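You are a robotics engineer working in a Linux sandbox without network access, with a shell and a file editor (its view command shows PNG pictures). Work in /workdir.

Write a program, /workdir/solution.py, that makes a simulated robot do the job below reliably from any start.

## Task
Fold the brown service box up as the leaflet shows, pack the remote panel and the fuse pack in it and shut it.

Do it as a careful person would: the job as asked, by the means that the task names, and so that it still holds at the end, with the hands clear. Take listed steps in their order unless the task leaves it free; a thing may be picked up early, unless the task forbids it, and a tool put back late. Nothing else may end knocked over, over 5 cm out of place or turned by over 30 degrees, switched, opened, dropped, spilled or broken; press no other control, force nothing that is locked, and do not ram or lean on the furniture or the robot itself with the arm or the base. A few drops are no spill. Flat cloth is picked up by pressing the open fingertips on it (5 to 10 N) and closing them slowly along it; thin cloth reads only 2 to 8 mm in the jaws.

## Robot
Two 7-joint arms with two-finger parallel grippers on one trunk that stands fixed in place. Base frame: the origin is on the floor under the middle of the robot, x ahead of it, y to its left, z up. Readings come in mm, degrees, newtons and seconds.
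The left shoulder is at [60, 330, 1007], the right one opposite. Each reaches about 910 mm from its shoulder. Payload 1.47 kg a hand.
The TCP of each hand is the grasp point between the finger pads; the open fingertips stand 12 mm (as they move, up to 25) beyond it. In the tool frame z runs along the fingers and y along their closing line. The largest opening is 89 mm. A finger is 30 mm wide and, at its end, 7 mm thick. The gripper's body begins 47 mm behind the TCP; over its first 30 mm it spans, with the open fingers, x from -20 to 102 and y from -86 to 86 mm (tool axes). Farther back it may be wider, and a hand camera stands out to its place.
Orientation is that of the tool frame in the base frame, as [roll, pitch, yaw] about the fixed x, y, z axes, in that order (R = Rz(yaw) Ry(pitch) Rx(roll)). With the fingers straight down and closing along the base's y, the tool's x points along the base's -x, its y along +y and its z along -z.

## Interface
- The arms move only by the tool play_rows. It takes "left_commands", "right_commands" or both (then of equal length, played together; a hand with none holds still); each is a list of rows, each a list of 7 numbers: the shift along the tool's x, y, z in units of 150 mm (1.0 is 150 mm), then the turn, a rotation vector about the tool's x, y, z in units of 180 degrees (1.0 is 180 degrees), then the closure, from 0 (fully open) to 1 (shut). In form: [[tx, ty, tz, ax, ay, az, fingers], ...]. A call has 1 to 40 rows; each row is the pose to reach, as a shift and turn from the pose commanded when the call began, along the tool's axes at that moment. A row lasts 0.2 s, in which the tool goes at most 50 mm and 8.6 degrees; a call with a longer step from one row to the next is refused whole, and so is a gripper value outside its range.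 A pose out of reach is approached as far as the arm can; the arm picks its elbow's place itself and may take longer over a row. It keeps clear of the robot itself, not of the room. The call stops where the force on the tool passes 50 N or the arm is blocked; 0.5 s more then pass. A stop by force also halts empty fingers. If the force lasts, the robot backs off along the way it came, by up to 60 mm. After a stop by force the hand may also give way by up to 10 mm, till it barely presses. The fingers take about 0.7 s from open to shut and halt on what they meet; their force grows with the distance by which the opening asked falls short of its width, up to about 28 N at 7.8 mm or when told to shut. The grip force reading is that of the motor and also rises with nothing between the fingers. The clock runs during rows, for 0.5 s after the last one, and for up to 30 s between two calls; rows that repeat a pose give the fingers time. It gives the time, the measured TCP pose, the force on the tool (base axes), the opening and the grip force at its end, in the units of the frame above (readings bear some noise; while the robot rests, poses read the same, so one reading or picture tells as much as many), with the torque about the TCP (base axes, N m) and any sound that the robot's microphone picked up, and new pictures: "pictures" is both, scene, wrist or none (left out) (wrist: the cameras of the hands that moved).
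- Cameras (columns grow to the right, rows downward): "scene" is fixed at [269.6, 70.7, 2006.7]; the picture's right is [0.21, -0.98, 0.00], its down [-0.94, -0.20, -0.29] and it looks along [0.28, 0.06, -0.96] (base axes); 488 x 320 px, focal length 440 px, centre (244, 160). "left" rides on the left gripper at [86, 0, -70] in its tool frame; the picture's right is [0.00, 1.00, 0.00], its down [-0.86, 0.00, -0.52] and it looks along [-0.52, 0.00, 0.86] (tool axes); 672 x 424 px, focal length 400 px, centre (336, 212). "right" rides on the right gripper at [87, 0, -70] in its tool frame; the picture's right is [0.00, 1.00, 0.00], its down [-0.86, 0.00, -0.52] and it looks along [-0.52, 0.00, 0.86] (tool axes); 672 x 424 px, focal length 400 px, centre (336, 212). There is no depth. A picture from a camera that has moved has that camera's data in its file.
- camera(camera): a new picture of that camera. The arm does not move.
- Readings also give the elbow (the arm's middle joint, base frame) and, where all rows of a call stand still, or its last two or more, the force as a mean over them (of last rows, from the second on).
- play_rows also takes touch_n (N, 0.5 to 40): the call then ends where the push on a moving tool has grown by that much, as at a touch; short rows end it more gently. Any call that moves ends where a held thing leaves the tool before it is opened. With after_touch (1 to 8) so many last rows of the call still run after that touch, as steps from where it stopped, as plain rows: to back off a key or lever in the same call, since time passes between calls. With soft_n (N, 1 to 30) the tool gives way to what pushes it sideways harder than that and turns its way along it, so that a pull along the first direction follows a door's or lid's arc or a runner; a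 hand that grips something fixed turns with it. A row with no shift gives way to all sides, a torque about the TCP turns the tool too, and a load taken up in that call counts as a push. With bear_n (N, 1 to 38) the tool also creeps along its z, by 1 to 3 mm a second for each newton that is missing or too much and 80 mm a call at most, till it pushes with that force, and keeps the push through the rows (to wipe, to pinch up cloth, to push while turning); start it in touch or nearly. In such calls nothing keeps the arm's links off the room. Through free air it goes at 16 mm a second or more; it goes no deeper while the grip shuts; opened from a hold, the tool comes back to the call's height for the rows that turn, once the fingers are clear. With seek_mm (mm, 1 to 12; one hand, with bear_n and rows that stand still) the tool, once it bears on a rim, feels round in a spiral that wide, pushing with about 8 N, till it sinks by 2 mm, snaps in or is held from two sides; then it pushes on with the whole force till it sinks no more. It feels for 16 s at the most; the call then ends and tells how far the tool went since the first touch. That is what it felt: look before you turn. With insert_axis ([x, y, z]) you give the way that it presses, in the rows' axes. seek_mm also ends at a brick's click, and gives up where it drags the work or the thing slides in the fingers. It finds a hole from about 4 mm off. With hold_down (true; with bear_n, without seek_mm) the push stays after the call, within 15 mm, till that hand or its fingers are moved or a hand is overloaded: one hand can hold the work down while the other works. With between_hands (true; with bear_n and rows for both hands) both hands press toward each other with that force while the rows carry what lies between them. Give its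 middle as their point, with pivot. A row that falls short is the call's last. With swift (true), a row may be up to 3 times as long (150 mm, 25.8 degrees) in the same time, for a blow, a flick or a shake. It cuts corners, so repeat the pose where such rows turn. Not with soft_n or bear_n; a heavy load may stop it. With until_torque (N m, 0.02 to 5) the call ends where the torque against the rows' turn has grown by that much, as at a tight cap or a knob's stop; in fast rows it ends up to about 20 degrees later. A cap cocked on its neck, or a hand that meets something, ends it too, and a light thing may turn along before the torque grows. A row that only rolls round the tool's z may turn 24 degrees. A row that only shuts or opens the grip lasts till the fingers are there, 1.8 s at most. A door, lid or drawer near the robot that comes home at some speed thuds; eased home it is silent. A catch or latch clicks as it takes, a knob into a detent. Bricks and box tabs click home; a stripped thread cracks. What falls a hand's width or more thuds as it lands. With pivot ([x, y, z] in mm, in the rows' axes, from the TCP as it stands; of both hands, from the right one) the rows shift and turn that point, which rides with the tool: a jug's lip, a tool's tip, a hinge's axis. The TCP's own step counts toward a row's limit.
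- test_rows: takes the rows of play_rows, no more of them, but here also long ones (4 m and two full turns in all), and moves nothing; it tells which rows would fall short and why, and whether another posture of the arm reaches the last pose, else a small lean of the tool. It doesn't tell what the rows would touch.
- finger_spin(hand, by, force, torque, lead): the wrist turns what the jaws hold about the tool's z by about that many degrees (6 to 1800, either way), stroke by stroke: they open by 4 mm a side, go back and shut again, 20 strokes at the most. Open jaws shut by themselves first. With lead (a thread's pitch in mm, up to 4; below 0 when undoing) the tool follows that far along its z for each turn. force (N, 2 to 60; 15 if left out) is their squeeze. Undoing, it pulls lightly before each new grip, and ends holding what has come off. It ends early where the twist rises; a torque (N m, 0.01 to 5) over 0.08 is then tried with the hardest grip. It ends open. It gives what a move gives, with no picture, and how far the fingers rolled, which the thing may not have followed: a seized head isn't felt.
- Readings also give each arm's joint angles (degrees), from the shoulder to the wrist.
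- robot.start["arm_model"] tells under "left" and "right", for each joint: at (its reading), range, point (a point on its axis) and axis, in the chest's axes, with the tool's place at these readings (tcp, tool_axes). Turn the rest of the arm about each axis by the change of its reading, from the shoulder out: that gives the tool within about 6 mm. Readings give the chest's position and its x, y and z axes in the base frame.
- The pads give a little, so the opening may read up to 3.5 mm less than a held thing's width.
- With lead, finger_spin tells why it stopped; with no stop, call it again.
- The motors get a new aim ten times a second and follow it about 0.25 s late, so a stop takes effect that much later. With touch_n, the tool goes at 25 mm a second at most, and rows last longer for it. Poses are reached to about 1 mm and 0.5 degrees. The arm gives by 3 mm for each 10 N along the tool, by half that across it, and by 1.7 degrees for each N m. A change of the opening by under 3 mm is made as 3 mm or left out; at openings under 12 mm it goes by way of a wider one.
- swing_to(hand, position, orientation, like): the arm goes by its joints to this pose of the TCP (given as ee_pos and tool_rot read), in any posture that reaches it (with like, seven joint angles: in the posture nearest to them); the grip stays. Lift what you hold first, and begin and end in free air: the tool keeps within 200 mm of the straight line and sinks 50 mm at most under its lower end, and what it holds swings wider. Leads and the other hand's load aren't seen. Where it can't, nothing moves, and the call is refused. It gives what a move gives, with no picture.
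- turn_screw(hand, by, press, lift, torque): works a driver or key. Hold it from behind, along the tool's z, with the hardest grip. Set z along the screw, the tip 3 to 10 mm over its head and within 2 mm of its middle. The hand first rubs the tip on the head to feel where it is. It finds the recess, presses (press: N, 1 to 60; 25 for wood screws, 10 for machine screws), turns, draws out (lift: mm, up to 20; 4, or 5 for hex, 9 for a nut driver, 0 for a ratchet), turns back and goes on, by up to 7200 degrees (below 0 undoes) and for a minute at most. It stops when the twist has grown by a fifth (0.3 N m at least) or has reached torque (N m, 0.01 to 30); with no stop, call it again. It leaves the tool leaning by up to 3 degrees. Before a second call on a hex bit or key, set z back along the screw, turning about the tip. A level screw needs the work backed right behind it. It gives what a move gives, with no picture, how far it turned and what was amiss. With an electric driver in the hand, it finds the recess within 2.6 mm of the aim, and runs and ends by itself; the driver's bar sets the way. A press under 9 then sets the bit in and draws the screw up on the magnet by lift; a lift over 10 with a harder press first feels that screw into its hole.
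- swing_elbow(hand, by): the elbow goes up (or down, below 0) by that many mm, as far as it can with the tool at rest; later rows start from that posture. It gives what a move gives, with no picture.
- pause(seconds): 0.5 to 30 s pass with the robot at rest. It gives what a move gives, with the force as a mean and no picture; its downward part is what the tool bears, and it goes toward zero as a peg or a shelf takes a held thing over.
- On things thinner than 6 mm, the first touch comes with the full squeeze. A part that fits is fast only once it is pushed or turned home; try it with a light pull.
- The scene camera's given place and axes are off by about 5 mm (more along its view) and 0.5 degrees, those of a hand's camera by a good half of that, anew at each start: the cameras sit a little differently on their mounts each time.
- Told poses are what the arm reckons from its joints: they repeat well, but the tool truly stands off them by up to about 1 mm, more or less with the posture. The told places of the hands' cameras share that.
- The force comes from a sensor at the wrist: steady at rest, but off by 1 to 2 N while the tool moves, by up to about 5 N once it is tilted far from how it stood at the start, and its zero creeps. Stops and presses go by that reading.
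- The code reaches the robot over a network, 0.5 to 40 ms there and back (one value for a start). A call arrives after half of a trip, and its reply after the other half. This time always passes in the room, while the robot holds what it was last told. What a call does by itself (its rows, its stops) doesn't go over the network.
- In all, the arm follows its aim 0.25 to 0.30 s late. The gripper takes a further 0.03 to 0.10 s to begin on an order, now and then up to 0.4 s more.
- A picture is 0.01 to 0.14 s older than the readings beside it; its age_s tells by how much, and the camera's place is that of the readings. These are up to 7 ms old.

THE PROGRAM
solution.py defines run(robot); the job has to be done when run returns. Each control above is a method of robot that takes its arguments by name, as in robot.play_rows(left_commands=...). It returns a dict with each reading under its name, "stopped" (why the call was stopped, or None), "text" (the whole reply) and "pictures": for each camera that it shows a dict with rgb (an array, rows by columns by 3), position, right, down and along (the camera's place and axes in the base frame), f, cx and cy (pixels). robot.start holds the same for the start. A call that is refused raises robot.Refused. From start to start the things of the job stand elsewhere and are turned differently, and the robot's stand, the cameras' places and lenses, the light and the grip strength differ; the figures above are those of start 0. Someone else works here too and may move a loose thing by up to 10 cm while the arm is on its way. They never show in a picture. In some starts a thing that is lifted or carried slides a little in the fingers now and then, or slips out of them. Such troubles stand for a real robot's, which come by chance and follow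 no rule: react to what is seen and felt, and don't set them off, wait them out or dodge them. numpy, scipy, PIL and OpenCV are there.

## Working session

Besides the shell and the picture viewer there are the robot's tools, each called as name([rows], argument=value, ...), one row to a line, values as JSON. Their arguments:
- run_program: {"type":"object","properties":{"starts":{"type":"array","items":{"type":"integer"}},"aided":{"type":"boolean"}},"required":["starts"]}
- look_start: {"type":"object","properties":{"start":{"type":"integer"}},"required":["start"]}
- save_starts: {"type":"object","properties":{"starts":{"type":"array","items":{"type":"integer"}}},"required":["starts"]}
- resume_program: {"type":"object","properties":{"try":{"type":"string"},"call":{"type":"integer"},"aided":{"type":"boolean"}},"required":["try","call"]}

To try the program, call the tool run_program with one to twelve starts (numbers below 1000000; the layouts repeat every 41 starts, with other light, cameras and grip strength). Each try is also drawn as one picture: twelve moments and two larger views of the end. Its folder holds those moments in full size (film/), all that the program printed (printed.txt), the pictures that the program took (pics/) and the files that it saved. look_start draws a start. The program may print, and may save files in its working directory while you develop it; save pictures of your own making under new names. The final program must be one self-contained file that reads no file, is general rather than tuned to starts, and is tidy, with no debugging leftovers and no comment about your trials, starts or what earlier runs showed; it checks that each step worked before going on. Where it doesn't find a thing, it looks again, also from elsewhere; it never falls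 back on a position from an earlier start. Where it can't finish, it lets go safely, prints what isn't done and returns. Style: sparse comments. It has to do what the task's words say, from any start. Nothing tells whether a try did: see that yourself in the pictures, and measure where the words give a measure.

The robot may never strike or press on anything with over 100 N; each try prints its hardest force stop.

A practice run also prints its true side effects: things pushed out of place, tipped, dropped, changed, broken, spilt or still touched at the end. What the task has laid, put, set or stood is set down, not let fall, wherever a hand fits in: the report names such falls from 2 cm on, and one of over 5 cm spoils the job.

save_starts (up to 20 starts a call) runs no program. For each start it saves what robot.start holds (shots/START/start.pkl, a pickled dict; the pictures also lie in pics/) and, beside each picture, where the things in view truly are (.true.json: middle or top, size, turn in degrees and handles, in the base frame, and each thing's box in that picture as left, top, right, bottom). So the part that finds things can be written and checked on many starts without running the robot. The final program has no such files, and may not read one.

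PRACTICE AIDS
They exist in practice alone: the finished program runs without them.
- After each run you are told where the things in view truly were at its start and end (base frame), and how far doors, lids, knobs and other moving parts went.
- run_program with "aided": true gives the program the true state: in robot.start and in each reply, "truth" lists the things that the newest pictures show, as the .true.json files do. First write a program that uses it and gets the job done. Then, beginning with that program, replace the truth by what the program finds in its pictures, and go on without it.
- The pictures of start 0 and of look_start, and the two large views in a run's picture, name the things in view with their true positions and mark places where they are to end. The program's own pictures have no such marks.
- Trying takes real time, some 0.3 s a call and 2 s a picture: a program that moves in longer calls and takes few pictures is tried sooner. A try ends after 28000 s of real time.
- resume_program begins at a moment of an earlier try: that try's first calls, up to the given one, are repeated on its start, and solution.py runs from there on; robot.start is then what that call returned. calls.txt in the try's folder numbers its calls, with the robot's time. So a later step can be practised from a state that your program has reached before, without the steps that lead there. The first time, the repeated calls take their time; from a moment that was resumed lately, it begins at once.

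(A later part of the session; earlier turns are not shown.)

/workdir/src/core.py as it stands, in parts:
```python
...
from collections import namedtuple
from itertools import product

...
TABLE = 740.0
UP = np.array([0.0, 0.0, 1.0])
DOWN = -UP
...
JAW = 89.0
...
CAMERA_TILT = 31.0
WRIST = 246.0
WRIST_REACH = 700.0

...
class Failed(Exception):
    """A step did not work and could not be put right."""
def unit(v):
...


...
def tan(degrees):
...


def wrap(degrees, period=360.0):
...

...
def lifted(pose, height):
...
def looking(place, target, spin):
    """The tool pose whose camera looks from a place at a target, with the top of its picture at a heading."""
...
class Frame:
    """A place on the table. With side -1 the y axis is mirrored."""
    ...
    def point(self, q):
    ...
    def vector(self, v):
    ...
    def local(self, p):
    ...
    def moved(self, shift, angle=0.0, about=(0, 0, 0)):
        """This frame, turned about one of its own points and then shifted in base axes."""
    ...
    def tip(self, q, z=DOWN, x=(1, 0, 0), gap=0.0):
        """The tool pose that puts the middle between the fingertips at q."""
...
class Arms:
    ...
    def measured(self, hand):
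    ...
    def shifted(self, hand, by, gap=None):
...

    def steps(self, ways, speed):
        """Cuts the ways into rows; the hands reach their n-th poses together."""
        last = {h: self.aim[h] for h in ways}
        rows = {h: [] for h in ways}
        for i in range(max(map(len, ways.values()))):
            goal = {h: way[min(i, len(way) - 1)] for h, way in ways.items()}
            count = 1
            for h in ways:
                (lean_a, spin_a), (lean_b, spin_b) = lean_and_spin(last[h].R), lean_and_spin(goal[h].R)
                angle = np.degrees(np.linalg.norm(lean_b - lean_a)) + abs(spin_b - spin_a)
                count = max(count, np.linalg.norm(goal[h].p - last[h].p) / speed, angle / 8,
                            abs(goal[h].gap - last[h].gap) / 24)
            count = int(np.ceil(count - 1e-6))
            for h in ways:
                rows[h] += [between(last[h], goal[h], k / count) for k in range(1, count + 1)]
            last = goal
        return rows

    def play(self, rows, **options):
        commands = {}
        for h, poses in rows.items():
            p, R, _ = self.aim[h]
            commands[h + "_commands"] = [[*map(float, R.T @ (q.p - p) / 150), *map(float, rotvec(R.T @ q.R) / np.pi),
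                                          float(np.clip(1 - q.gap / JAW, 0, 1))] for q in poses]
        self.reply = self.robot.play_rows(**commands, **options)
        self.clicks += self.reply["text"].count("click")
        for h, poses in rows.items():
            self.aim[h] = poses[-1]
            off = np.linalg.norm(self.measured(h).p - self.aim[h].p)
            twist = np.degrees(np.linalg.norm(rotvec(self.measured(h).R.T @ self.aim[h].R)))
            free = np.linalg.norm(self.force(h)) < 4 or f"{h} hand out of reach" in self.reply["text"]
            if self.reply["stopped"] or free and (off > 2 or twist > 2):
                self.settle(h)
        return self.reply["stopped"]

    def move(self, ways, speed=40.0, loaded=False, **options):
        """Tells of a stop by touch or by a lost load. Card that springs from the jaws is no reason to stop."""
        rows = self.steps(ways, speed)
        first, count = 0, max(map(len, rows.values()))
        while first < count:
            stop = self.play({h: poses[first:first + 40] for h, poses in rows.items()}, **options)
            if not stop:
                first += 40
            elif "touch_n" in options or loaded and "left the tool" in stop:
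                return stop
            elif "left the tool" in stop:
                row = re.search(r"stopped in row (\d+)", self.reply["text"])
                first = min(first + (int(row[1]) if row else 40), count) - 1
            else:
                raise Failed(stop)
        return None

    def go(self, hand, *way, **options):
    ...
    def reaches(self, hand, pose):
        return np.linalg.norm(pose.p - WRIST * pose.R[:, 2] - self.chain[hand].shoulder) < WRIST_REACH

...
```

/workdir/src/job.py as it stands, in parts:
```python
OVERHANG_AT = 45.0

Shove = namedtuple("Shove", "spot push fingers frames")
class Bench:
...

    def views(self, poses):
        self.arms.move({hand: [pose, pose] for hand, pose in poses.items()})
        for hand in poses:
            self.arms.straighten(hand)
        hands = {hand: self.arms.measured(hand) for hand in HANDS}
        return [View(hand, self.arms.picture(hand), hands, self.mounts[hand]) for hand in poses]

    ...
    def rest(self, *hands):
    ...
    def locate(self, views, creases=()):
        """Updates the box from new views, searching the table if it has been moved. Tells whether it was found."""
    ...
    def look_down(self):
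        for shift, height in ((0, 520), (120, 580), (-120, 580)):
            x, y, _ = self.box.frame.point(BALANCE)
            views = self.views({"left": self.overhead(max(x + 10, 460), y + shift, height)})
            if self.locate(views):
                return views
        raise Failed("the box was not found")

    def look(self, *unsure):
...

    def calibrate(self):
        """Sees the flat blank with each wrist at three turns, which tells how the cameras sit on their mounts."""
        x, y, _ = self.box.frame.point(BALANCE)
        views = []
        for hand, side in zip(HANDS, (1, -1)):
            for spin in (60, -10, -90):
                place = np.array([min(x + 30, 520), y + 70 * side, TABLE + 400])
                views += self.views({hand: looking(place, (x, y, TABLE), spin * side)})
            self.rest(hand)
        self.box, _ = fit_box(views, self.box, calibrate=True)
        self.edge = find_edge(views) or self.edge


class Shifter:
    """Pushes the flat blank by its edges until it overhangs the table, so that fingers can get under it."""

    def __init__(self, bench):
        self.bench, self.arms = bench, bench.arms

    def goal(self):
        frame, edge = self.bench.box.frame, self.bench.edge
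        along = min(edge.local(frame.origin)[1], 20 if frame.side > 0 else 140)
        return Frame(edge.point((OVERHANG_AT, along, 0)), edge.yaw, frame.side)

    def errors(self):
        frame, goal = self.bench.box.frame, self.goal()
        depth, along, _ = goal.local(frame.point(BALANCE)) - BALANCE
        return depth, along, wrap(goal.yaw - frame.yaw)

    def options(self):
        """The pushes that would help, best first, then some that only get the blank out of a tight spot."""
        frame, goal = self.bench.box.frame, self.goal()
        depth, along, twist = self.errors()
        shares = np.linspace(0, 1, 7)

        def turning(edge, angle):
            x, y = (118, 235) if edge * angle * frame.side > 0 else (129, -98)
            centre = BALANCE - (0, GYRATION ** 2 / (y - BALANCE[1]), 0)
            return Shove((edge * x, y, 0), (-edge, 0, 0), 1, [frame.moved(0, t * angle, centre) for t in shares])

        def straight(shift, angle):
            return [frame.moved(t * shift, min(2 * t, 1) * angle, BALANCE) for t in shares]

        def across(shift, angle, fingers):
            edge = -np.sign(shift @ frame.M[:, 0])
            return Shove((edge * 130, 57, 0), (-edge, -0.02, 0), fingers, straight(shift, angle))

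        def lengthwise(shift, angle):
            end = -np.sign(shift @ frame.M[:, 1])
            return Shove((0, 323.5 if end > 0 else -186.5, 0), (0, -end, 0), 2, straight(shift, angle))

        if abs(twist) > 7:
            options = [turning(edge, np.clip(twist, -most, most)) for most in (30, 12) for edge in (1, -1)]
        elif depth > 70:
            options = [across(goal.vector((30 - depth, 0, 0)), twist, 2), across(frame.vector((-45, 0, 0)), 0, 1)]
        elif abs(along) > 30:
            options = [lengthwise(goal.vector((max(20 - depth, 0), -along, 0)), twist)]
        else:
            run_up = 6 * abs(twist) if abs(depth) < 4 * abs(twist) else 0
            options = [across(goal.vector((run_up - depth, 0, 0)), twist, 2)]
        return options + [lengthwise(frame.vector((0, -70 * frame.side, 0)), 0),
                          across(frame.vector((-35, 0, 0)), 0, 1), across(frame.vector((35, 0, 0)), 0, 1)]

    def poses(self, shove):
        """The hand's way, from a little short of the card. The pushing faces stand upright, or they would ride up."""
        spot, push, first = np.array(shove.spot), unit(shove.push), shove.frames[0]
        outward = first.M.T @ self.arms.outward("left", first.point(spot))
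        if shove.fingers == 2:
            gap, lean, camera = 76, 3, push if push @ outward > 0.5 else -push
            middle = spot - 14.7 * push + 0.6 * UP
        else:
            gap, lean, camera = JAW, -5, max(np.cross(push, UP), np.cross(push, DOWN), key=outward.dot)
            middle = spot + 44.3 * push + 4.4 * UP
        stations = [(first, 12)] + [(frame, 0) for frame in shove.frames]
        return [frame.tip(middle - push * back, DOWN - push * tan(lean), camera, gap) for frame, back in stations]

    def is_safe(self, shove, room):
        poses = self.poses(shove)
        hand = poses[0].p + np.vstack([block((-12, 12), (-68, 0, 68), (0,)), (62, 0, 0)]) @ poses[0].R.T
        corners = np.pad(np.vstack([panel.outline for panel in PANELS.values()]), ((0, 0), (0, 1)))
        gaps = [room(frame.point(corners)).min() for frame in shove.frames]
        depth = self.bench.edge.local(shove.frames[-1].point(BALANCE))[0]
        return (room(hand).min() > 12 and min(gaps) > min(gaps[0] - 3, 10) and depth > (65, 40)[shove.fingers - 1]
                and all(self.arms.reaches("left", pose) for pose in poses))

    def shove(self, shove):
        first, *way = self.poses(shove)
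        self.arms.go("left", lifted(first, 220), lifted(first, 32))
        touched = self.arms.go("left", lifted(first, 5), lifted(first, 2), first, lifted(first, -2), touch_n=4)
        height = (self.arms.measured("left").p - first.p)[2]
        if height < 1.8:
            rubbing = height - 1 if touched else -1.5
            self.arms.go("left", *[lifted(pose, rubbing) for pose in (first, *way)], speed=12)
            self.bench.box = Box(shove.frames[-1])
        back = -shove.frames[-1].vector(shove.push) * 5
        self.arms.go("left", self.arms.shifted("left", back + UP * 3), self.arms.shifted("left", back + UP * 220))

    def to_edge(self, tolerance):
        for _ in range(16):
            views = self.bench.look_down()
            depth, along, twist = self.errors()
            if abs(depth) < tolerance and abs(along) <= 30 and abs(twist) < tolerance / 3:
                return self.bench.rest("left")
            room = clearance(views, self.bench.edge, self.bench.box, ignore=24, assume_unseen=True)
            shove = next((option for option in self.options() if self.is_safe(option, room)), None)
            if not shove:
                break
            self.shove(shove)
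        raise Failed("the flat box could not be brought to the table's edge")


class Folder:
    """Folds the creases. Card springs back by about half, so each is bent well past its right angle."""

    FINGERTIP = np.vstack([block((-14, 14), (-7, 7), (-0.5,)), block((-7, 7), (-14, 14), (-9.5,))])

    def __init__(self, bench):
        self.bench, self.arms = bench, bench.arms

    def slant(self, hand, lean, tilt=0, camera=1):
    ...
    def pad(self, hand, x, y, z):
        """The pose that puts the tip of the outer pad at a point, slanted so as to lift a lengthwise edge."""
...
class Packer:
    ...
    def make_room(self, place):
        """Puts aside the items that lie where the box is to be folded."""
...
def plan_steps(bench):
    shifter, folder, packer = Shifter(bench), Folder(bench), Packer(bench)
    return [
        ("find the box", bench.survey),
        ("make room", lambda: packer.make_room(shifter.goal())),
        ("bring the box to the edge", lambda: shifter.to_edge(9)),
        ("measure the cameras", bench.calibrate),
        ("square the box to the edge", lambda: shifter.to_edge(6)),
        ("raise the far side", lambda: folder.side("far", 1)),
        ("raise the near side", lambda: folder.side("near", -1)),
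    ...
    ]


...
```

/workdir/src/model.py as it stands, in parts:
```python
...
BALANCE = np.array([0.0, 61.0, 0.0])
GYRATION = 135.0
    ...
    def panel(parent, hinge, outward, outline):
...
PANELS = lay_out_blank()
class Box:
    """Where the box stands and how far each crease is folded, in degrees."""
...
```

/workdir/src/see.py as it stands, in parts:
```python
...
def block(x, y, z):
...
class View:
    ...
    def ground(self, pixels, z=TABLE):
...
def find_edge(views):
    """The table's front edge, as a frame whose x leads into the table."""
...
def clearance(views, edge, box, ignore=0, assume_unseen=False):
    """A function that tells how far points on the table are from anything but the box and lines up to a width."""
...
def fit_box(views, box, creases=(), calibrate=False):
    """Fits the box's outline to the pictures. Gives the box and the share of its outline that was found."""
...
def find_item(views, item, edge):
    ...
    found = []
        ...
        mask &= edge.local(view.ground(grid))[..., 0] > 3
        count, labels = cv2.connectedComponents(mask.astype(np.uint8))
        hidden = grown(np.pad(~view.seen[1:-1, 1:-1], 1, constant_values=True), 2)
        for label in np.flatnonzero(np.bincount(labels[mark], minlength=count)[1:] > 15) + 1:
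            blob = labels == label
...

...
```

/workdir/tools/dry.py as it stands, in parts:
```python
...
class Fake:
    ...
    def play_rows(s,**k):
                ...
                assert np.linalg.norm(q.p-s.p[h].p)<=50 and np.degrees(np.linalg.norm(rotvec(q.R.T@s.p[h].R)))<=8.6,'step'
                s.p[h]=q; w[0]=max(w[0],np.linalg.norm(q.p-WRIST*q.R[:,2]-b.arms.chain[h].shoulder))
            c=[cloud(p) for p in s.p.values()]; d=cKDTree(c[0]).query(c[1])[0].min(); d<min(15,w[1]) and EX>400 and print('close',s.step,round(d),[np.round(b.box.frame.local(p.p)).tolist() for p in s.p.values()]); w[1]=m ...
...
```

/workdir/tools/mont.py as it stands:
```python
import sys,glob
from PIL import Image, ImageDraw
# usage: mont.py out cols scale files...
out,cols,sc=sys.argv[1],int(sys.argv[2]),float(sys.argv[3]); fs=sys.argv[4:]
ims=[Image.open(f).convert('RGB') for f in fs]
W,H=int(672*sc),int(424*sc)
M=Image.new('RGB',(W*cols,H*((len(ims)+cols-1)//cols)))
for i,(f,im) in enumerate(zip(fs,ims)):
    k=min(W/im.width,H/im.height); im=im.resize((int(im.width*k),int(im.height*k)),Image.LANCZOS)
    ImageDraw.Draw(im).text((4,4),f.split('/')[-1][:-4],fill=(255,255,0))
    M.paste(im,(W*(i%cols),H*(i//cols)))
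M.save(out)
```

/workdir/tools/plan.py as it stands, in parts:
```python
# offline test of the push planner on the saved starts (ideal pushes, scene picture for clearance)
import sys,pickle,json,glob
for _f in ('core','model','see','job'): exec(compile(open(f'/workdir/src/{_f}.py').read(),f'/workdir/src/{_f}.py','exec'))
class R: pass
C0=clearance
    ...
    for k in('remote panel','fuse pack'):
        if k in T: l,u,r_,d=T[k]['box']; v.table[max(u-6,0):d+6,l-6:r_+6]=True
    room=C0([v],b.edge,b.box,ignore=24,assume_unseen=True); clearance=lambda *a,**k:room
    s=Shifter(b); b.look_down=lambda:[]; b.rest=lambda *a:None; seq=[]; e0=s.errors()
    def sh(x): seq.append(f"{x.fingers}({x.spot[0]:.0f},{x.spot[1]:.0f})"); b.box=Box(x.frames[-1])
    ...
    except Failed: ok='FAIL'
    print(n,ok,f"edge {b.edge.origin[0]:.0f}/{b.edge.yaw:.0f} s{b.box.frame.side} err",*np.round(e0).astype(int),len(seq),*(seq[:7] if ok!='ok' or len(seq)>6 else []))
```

```bash
cd /workdir && python3 - <<'E'
s=open('/workdir/src/job.py').read()
a=s.index("class Shifter:"); b=s.index("class Folder:")
s=s[:a]+'''class Shifter:
    """Pushes the flat blank by its edges until it overhangs the table, so that fingers can get under it."""

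    EDGES = (((77, -166, 0), (-1, 0.06, 0)), ((129, -98, 0), (-1, 0, 0)), ((131, -20, 0), (-1, 0, 0)),
             ((118, 225, 0), (-1, 0, 0)), ((66, 304, 0), (-0.96, -0.29, 0)))

    def __init__(self, bench):
        self.bench, self.arms = bench, bench.arms

    def errors(self, frame):
        goal = self.bench.workplace(frame)
        depth, along, _ = goal.local(frame.point(BALANCE)) - BALANCE
        return depth, along, wrap(goal.yaw - frame.yaw)

    def arrived(self, frame, tolerance):
        depth, along, twist = self.errors(frame)
        return abs(depth) < tolerance and abs(along) <= 30 and abs(twist) < tolerance / 3

    def options(self, frame):
        goal, shares = self.bench.workplace(frame), np.linspace(0, 1, 5)
        depth, along, twist = self.errors(frame)

        def straight(shift, angle):
            return [frame.moved(t * shift, min(2 * t, 1) * angle, BALANCE) for t in shares]

        def across(shift, angle, fingers):
            edge = -np.sign(shift @ frame.M[:, 0])
            return Shove((edge * 130, 57, 0), (-edge, -0.02, 0), fingers, straight(shift, angle))

        def lengthwise(shift, angle):
            end = -np.sign(shift @ frame.M[:, 1])
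            return Shove((0, 323.5 if end > 0 else -186.5, 0), (0, -end, 0), 2, straight(shift, angle))

        if abs(twist) < min(8, abs(depth) / 4):
            yield across(goal.vector((-depth if depth < 70 else 30 - depth, 0, 0)), twist, 2)
        if abs(twist) < min(8, abs(along) / 12):
            yield lengthwise(goal.vector((0, -along, 0)), twist)
        for s in (1, -1):
            yield from (across(frame.vector((35 * s, 0, 0)), 0, fingers) for fingers in (1, 2))
            yield from (lengthwise(frame.vector((0, length * s, 0)), 0) for length in (60, 130, 220))
            for spot, push in np.array(self.EDGES) * (s, 1, 1):
                lever = np.cross(spot - BALANCE, push)[2]
                centre = BALANCE + np.cross(UP, push) * GYRATION ** 2 / lever
                sense = np.sign(lever) * frame.side
                for angle in {10, 24, float(np.clip(twist * sense, 4, 32))}:
                    yield Shove(spot, push, 1, [frame.moved(0, t * angle * sense, centre) for t in shares])

    def pose(self, shove, frame, back=0):
        """The pushing faces stand upright, or they would ride up on the card."""
        spot, push, first = np.array(shove.spot), unit(shove.push), shove.frames[0]
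        outward = first.M.T @ self.arms.outward("left", first.point(spot))
        if shove.fingers == 2:
            gap, lean, camera = 76, 3, push if push @ outward > 0.5 else -push
            middle = spot - 14.7 * push + 0.6 * UP
        else:
            gap, lean, camera = JAW, -5, max(np.cross(push, UP), np.cross(push, DOWN), key=outward.dot)
            middle = spot + 44.3 * push + 4.4 * UP
        return frame.tip(middle - push * back, DOWN - push * tan(lean), camera, gap)

    def is_safe(self, shove, room):
        first, last = self.pose(shove, shove.frames[0], 12), self.pose(shove, shove.frames[-1])
        hand = np.vstack([block((-12, 12), (-68, 0, 68), (0,)), (62, 0, 0)])
        corners = np.pad(np.vstack([panel.outline for panel in PANELS.values()]), ((0, 0), (0, 1)))
        gaps = [room(frame.point(corners)).min() for frame in shove.frames]
        depths = [self.bench.edge.local(frame.point(BALANCE))[0] for frame in shove.frames]
        return (all(self.arms.reaches("left", pose) and room(pose.p + hand @ pose.R.T).min() > 12 for pose in (first, last))
                and min(gaps) > min(gaps[0] - 3, 12) and depths[-1] > min(depths[0], (60, 40)[shove.fingers - 1]))

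    def plan(self, room, tolerance):
        """The first push of a short way to the goal, found by a best-first search."""
        order, seen = count(), set()
        queue = [(0, next(order), 0, ())]
        while queue and len(seen) < 400:
            _, _, cost, shoves = heappop(queue)
            frame = shoves[-1].frames[-1] if shoves else self.bench.box.frame
            cell = (*np.round(frame.origin / 12), round(frame.yaw / 3), self.arrived(frame, tolerance))
            if cell in seen or shoves and not self.is_safe(shoves[-1], room):
                continue
            if cell[-1]:
                return shoves[0]
            seen.add(cell)
            for shove in self.options(frame):
                total = cost + (1.4, 1.0)[shove.fingers - 1]
                left = np.sqrt(np.abs(self.errors(shove.frames[-1])) / (20, 100, 15)).sum()
                heappush(queue, (total + left, next(order), total, (*shoves, shove)))
        raise Failed("there is no way to push the flat box to the table's edge")

    def shove(self, shove):
        first, way = self.pose(shove, shove.frames[0], 12), [self.pose(shove, frame) for frame in shove.frames]
        inward = -self.arms.outward("left", first.p)
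        self.arms.go("left", first._replace(p=first.p + inward * 50 + UP * 220), lifted(first, 32))
        touched = self.arms.go("left", lifted(first, 5), lifted(first, 2), first, lifted(first, -2), touch_n=4)
        height = (self.arms.measured("left").p - first.p)[2]
        if height < 1.8:
            rubbing = height - 1 if touched else -1.5
            self.arms.go("left", *[lifted(pose, rubbing) for pose in (first, *way)], speed=12)
            self.bench.box = Box(shove.frames[-1])
        back = -shove.frames[-1].vector(shove.push) * 5
        self.arms.go("left", *[self.arms.shifted("left", back + by) for by in (UP * 3, UP * 30, inward * 50 + UP * 220)])

    def to_edge(self, tolerance):
        for _ in range(24):
            views = self.bench.look_down()
            if self.arrived(self.bench.box.frame, tolerance):
                return self.bench.rest("left")
            room = clearance(views, self.bench.edge, self.bench.box, ignore=24, assume_unseen=True)
            self.shove(self.plan(room, tolerance))
        raise Failed("the flat box could not be brought to the table's edge")


'''+s[b:]
s=s.replace('''    def views(self, poses):''','''    def workplace(self, frame):
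        """The nearest place at the table's edge where both hands reach all of the box."""
        along = np.clip(self.edge.local(frame.origin)[1], *((-30, 20) if frame.side > 0 else (20, 120)))
        return Frame(self.edge.point((OVERHANG_AT, along, 0)), self.edge.yaw, frame.side)

    def views(self, poses):''')
s=s.replace("packer.make_room(shifter.goal())","packer.make_room(bench.workplace(bench.box.frame))")
open('/workdir/src/job.py','w').write(s)
s=open('/workdir/src/core.py').read()
s=s.replace("from itertools import product","from heapq import heappop, heappush\nfrom itertools import count, product")
open('/workdir/src/core.py','w').write(s)
s=open('/workdir/src/see.py').read()
s=s.replace("count, labels = cv2.conn","total, labels = cv2.conn").replace("minlength=count","minlength=total")
open('/workdir/src/see.py','w').write(s)
s=open('/workdir/tools/plan.py').read()
s=s.replace("if k in T:","if 'box' in T.get(k,{}):").replace("s.errors()","s.errors(b.box.frame); t0=time.time()").replace("import sys,","import time,sys,").replace("len(seq),*(seq[:7] if ok!='ok' or len(seq)>6 else []))","len(seq),f'{time.time()-t0:.0f}s',*(seq[:7] if ok!='ok' or len(seq)>7 else []))")
open('/workdir/tools/plan.py','w').write(s)
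E
sed -i 's/first, count = 0, max(map(len, rows.values()))/first, total = 0, max(map(len, rows.values()))/; s/while first < count:/while first < total:/; s/if row else 40), count) - 1/if row else 40), total) - 1/' src/core.py
python3 - <<'E'
import re
s=open('/workdir/src/core.py').read()
a=s.index("    def steps(self"); b=s.index("    def play(self")
s=s[:a]+re.sub(r'\bcount\b','parts',s[a:b])+s[b:]
open('/workdir/src/core.py','w').write(s)
E
nproc; seq 0 40 | OMP_NUM_THREADS=1 xargs -P 4 -n 4 python3 tools/plan.py | sort -n
```

```text
2
0 FAIL edge 468/-2 s1 err 152 277 1 0 9s
1 ok edge 371/4 s-1 err 163 -112 17 3 0s
2 ok edge 357/-6 s-1 err 106 -68 50 5 1s
3 ok edge 373/-0 s-1 err 174 -127 20 3 0s
4 FAIL edge 451/-1 s1 err 100 228 -7 0 8s
5 ok edge 348/-0 s1 err 159 184 22 3 0s
6 FAIL edge 502/3 s-1 err 103 -35 -23 0 8s
7 ok edge 325/-1 s1 err 129 135 21 3 0s
8 ok edge 372/-14 s-1 err 18 -73 29 3 0s
9 ok edge 420/5 s-1 err 201 -181 -2 5 3s
10 ok edge 341/2 s1 err 107 180 -12 3 0s
11 FAIL edge 328/-4 s1 err 235 154 -1 0 9s
12 ok edge 391/-6 s-1 err 91 -148 8 3 0s
13 ok edge 440/5 s-1 err 83 -92 28 3 0s
14 ok edge 444/6 s1 err 100 379 -9 3 0s
15 ok edge 326/-2 s1 err 129 193 -13 4 0s
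16 ok edge 357/2 s-1 err 86 -187 17 3 0s
17 ok edge 326/5 s1 err 120 303 22 4 0s
18 FAIL edge 363/-2 s-1 err 189 -58 12 0 8s
19 ok edge 477/4 s1 err 101 56 -2 3 0s
20 ok edge 393/-0 s1 err 167 199 26 3 0s
21 ok edge 323/-5 s-1 err 111 -162 -14 4 0s
22 ok edge 437/5 s1 err 97 189 -7 3 0s
23 ok edge 332/1 s-1 err 176 -83 -19 4 0s
24 ok edge 321/5 s1 err 87 217 -26 5 2s
25 ok edge 313/-0 s-1 err 101 -31 21 3 0s
26 ok edge 398/4 s1 err 136 300 0 3 0s
27 ok edge 479/5 s1 err 111 201 -6 3 0s
28 ok edge 366/-4 s-1 err 163 -94 5 4 0s
29 no edge
30 ok edge 376/3 s-1 err 171 -182 -28 5 0s
31 ok edge 403/-5 s-1 err 139 -128 8 4 0s
32 ok edge 441/7 s1 err 97 239 -26 3 0s
33 ok edge 399/2 s1 err 119 254 -39 3 0s
34 ok edge 471/4 s1 err 121 327 3 3 0s
35 FAIL edge 492/1 s1 err 99 410 2 0 5s
36 ok edge 322/-7 s-1 err 73 -23 -4 2 0s
37 no edge
38 ok edge 370/-1 s1 err 143 116 3 4 1s
39 FAIL edge 369/5 s1 err 170 119 -20 0 4s
40 ok edge 555/4 s1 err 30 156 36 5 1s
```

```bash
cd /workdir && cat >> tools/plan.py <<'E'
    if ok!='ok':
        im=v.rgb[:,:,::-1].astype('u1').copy(); g=np.dstack(np.meshgrid(np.arange(488),np.arange(320))).astype('f4')
        d=np.array([room(row) for row in v.ground(g)]); im[(d>8)&(d<14)]=(0,0,255); cv2.imwrite(f'/tmp/f{n}.png',im[:,:400])
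E
echo 0 4 6 11 18 35 39 | OMP_NUM_THREADS=1 xargs -P 2 -n 4 python3 tools/plan.py; python3 tools/mont.py /tmp/m.png 4 0.8 /tmp/f{0,4,6,11,18,35,39}.png
```

```text
18 FAIL edge 363/-2 s-1 err 189 -58 12 0 4s
35 FAIL edge 492/1 s1 err 99 410 2 0 4s
39 FAIL edge 369/5 s1 err 170 119 -20 0 4s
0 FAIL edge 468/-2 s1 err 152 277 1 0 4s
4 FAIL edge 451/-1 s1 err 100 228 -7 0 4s
6 FAIL edge 502/3 s-1 err 103 -35 -23 0 4s
11 FAIL edge 328/-4 s1 err 235 154 -1 0 4s
```

View /tmp/m.png

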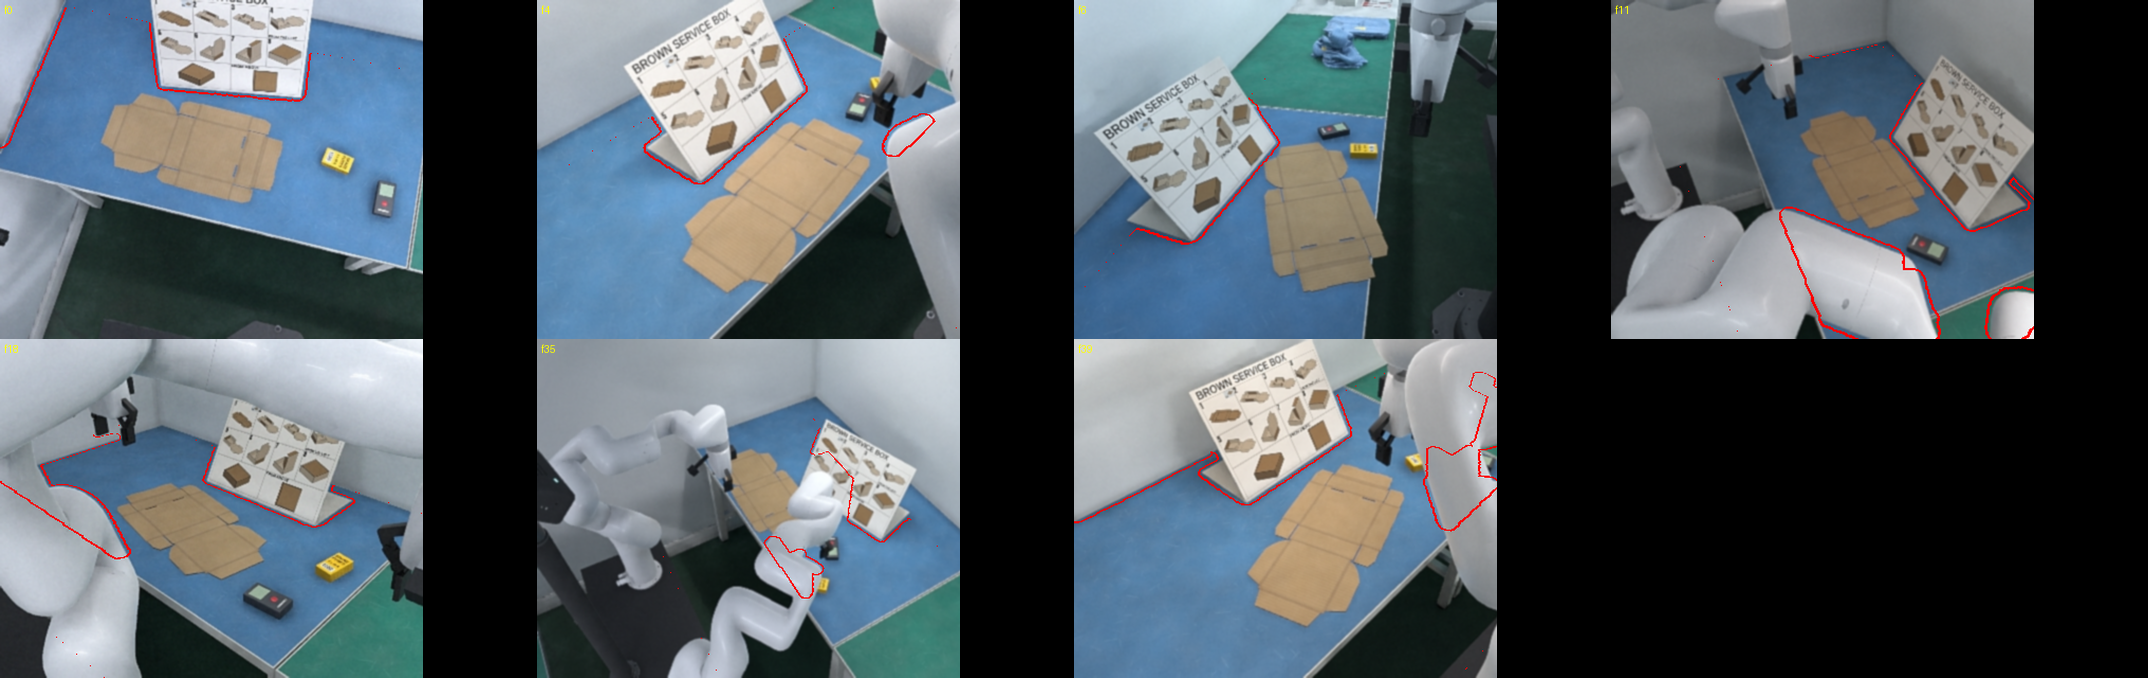

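```bash
cd /workdir && python3 - <<'E'
s=open('/workdir/src/job.py').read()
s=s.replace("OVERHANG_AT = 45.0","OVERHANG_AT = 40.0")
s=s.replace("""        along = np.clip(self.edge.local(frame.origin)[1], *((-30, 20) if frame.side > 0 else (20, 120)))
        return Frame(self.edge.point((OVERHANG_AT, along, 0)), self.edge.yaw, frame.side)""","""        limit = np.interp(self.edge.origin[0], [430, 490], [20, -60])
        along = np.clip(self.edge.local(frame.origin)[1] * frame.side, -110, limit) * frame.side
        return Frame(self.edge.point((OVERHANG_AT, along, 0)), self.edge.yaw, frame.side)

    def at_workplace(self, frame, slack=1.0):
        ends = np.array([(0, -185, 0), (0, 280, 0)])
        errors = self.workplace(frame).local(frame.point(ends)) - ends
        return bool((np.abs(errors[:, :2]) < slack * np.array([(8, 25), (13, 25)])).all())""")
a=s.index("    def arrived(self"); b=s.index("    def options(self")
s=s[:a]+s[b:]
s=s.replace("self.arrived(frame, tolerance)","self.bench.at_workplace(frame, 0.7)").replace("self.arrived(self.bench.box.frame, tolerance)","self.bench.at_workplace(self.bench.box.frame)")
s=s.replace("room, tolerance)","room)").replace("def to_edge(self, tolerance)","def to_edge(self)")
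s=s.replace("""        if abs(twist) < min(8, abs(along) / 12):""","""        if 3 < depth < 60:
            yield across(frame.vector((-depth, 0, 0)), np.clip(twist, -depth / 20, depth / 20), 1)
        if abs(twist) < min(8, abs(along) / 12):""")
s=s.replace("""        ("bring the box to the edge", lambda: shifter.to_edge(9)),
        ("measure the cameras", bench.calibrate),
        ("square the box to the edge", lambda: shifter.to_edge(6)),
""","""        ("measure the left camera", lambda: bench.calibrate("left")),
        ("bring the box to the edge", shifter.to_edge),
        ("measure the right camera", lambda: bench.calibrate("right")),
""")
a=s.index("    def calibrate(self"); b=s.index("class Shifter")
s=s[:a]+'''    def calibrate(self, hand):
        """Sees the flat blank with the wrist at three turns, which tells how the camera sits on its mount."""
        x, y, _ = self.box.frame.point(BALANCE)
        side, views = 1 if hand == "left" else -1, []
        for spin in (60, -10, -90):
            place = np.array([np.clip(x + 30, 420, 520), y + 70 * side, TABLE + 400])
            views += self.views({hand: looking(place, (x, y, TABLE), spin * side)})
        self.rest(hand)
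        if self.locate(views):
            self.box, _ = fit_box(views, self.box, calibrate=True)


'''+s[b:]
s=s.replace("""            if self.locate(views):
                return views
        raise Failed("the box was not found")""","""            if self.locate(views):
                self.edge = find_edge(views) or self.edge
                return views
        raise Failed("the box was not found")""")
open('/workdir/src/job.py','w').write(s)
s=open('/workdir/tools/plan.py').read()
s=s.replace("    room=C0(","    g=np.dstack(np.meshgrid(np.arange(488),np.arange(320))).astype('f4'); v.table|=b.edge.local(v.ground(g))[...,0]<230\n    room=C0(")
open('/workdir/tools/plan.py','w').write(s)
E
seq 0 40 | OMP_NUM_THREADS=1 xargs -P 2 -n 4 python3 tools/plan.py | sort -n | awk '$2!="ok" || $10>4'; python3 - <<'E'
import pickle; s=pickle.load(open('/workdir/shots/0/start.pkl','rb')); print(s['arm_model']['left']['point'][:2], s['arm_model']['left']['range'])
E
```

```text
[[60.0, 330.0, 0.0], [60.0, 330.0, 0.0]] [[-175.0, 175.0], [-116.0, 118.0], [-175.0, 175.0], [-3.0, 181.0], [-175.0, 175.0], [-95.0, 178.0], [-175.0, 175.0]]Traceback (most recent call last):
  File "/workdir/tools/plan.py", line 19, in <module>
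    try: s.to_edge(9); ok='ok'
         ~~~~~~~~~^^^
TypeError: Shifter.to_edge() takes 1 positional argument but 2 were given
Traceback (most recent call last):
  File "/workdir/tools/plan.py", line 19, in <module>
    try: s.to_edge(9); ok='ok'
         ~~~~~~~~~^^^
TypeError: Shifter.to_edge() takes 1 positional argument but 2 were given
Traceback (most recent call last):
  File "/workdir/tools/plan.py", line 19, in <module>
    try: s.to_edge(9); ok='ok'
         ~~~~~~~~~^^^
TypeError: Shifter.to_edge() takes 1 positional argument but 2 were given
Traceback (most recent call last):
  File "/workdir/tools/plan.py", line 19, in <module>
    try: s.to_edge(9); ok='ok'
         ~~~~~~~~~^^^
TypeError: Shifter.to_edge() takes 1 positional argument but 2 were given
Traceback (most recent call last):
  File "/workdir/tools/plan.py", line 19, in <module>
    try: s.to_edge(9); ok='ok'
         ~~~~~~~~~^^^
TypeError: Shifter.to_edge() takes 1 positional argument but 2 were given
Traceback (most recent call last):
  File "/workdir/tools/plan.py", line 19, in <module>
    try: s.to_edge(9); ok='ok'
         ~~~~~~~~~^^^
TypeError: Shifter.to_edge() takes 1 positional argument but 2 were given
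Traceback (most recent call last):
  File "/workdir/tools/plan.py", line 19, in <module>
    try: s.to_edge(9); ok='ok'
         ~~~~~~~~~^^^
TypeError: Shifter.to_edge() takes 1 positional argument but 2 were given
Traceback (most recent call last):
  File "/workdir/tools/plan.py", line 19, in <module>
    try: s.to_edge(9); ok='ok'
         ~~~~~~~~~^^^
TypeError: Shifter.to_edge() takes 1 positional argument but 2 were given
Traceback (most recent call last):
  File "/workdir/tools/plan.py", line 19, in <module>
    try: s.to_edge(9); ok='ok'
         ~~~~~~~~~^^^
TypeError: Shifter.to_edge() takes 1 positional argument but 2 were given
Traceback (most recent call last):
  File "/workdir/tools/plan.py", line 19, in <module>
    try: s.to_edge(9); ok='ok'
         ~~~~~~~~~^^^
TypeError: Shifter.to_edge() takes 1 positional argument but 2 were given
Traceback (most recent call last):
  File "/workdir/tools/plan.py", line 19, in <module>
    try: s.to_edge(9); ok='ok'
         ~~~~~~~~~^^^
TypeError: Shifter.to_edge() takes 1 positional argument but 2 were given
```

```bash
cd /workdir && sed -i 's/s.to_edge(9)/s.to_edge()/; s/len(seq)>7/len(seq)>5/' tools/plan.py; seq 0 40 | OMP_NUM_THREADS=1 xargs -P 2 -n 4 python3 tools/plan.py 2>&1 | sort -n | awk '$2!="ok" || $10>4' | tail -20
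```

```text
0 FAIL edge 468/-2 s1 err 157 327 1 0 4s
2 ok edge 357/-6 s-1 err 111 -78 50 5 0s
4 ok edge 451/-1 s1 err 105 256 -7 5 1s
6 FAIL edge 502/3 s-1 err 108 -45 -23 0 4s
9 ok edge 420/5 s-1 err 206 -191 -2 5 2s
11 ok edge 328/-4 s1 err 240 154 -1 5 0s
15 ok edge 326/-2 s1 err 134 193 -13 5 0s
18 ok edge 363/-2 s-1 err 194 -68 12 5 1s
23 ok edge 332/1 s-1 err 181 -93 -19 5 0s
29 no edge
30 ok edge 376/3 s-1 err 176 -192 -28 5 0s
37 no edge
40 ok edge 555/4 s1 err 35 236 36 5 1s
```

```bash
cd /workdir && python3 - <<'E'
s=open('/workdir/src/core.py').read()
s=s.replace("""        return np.linalg.norm(pose.p - WRIST * pose.R[:, 2] - self.chain[hand].shoulder) < WRIST_REACH""","""        x, y, z = (pose.p - self.chain[hand].shoulder) @ pose.R
        return np.hypot(np.hypot(x, y) - WRIST[0], z - WRIST[1]) < ARM""")
s=s.replace("WRIST = 246.0\nWRIST_REACH = 700.0","WRIST = (76.0, 246.0)\nARM = 638.0")
open('/workdir/src/core.py','w').write(s)
s=open('/workdir/src/job.py').read()
s=s.replace("""    def pose(self, shove, frame, back=0):""","""    @staticmethod
    def hand(shove):
        x, y, _ = shove.frames[0].point(shove.spot)
        return "right" if y < 0 and x > 500 else "left"

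    def pose(self, shove, frame, back=0):""")
a=s.index("    def pose(self, shove"); b=s.index("    def to_edge(")
t=s[a:b].replace('self.arms.outward("left", first.point(spot))','self.arms.outward(self.hand(shove), first.point(spot))').replace(', 12)',', 9)').replace("gaps[0] - 3, 9)","gaps[0] - 3, 12)")
t=t.replace("""        hand = np.vstack(""","""        parts = np.vstack(""").replace("""        return (all(self.arms.reaches("left", pose) and room(pose.p + hand @ pose.R.T).min() > 12 for pose in (first, last))
""","""        return (all(self.arms.reaches(self.hand(shove), pose) for pose in (first, last))
                and all(room(pose.p + parts @ pose.R.T).min() > 12 for pose in (first, last))
""")
t=t.replace('"left"','hand').replace("""        inward = -self.arms""","""        hand = self.hand(shove)
        if hand == "right":
            self.bench.rest("left")
        inward = -self.arms""")
t=t.replace("""inward * 50 + UP * 220)])
""","""inward * 50 + UP * 220)])
        if hand == "right":
            self.bench.rest(hand)
""")
s=s[:a]+t+s[b:]
open('/workdir/src/job.py','w').write(s)
s=open('/workdir/tools/dry.py').read()
s=s.replace("np.linalg.norm(q.p-WRIST*q.R[:,2]-b.arms.chain[h].shoulder)","(lambda d:np.hypot(np.hypot(*d[:2])-76,d[2]-246))((q.p-b.arms.chain[h].shoulder)@q.R)")
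open('/workdir/tools/dry.py','w').write(s)
E
seq 0 40 | OMP_NUM_THREADS=1 xargs -P 2 -n 4 python3 tools/plan.py 2>&1 | sort -n | awk '$2!="ok" || $10>4' | tail -20; python3 tools/dry.py
```

```text
0 ok edge 468/-2 s1 err 157 327 1 6 2s 2(0,324) 1(77,-166) 2(0,324) 1(66,304) 2(0,-186) 2(130,57)
9 ok edge 420/5 s-1 err 206 -191 -2 6 2s 2(0,-186) 1(66,304) 2(0,-186) 1(77,-166) 2(130,57) 2(130,57)
11 ok edge 328/-4 s1 err 240 154 -1 5 0s
23 ok edge 332/1 s-1 err 181 -93 -19 5 0s
27 ok edge 479/5 s1 err 116 267 -6 5 0s
29 no edge
30 ok edge 376/3 s-1 err 176 -192 -28 5 0s
37 no edge
40 ok edge 555/4 s1 err 35 236 36 5 1s
490 152 calls 309 s  step:reach/hands/table 0:500/375/412 1:575/341/-6 2:499/668/265 3:624/278/-2 4:489/399/270 5:625/47/3 6:450/47/4 7:563/54/4 8:623/54/4 9:505/110/4 10:537/25/8 11:528/27/4 12:615/16/3 13:459/49/15
325 150 calls 289 s  step:reach/hands/table 0:500/375/359 1:425/318/-6 2:439/580/268 3:484/390/-2 4:527/300/267 5:464/47/3 6:317/47/4 7:407/54/4 8:477/54/4 9:379/110/4 10:417/25/8 11:408/27/4 12:454/16/3 13:331/49/15
```

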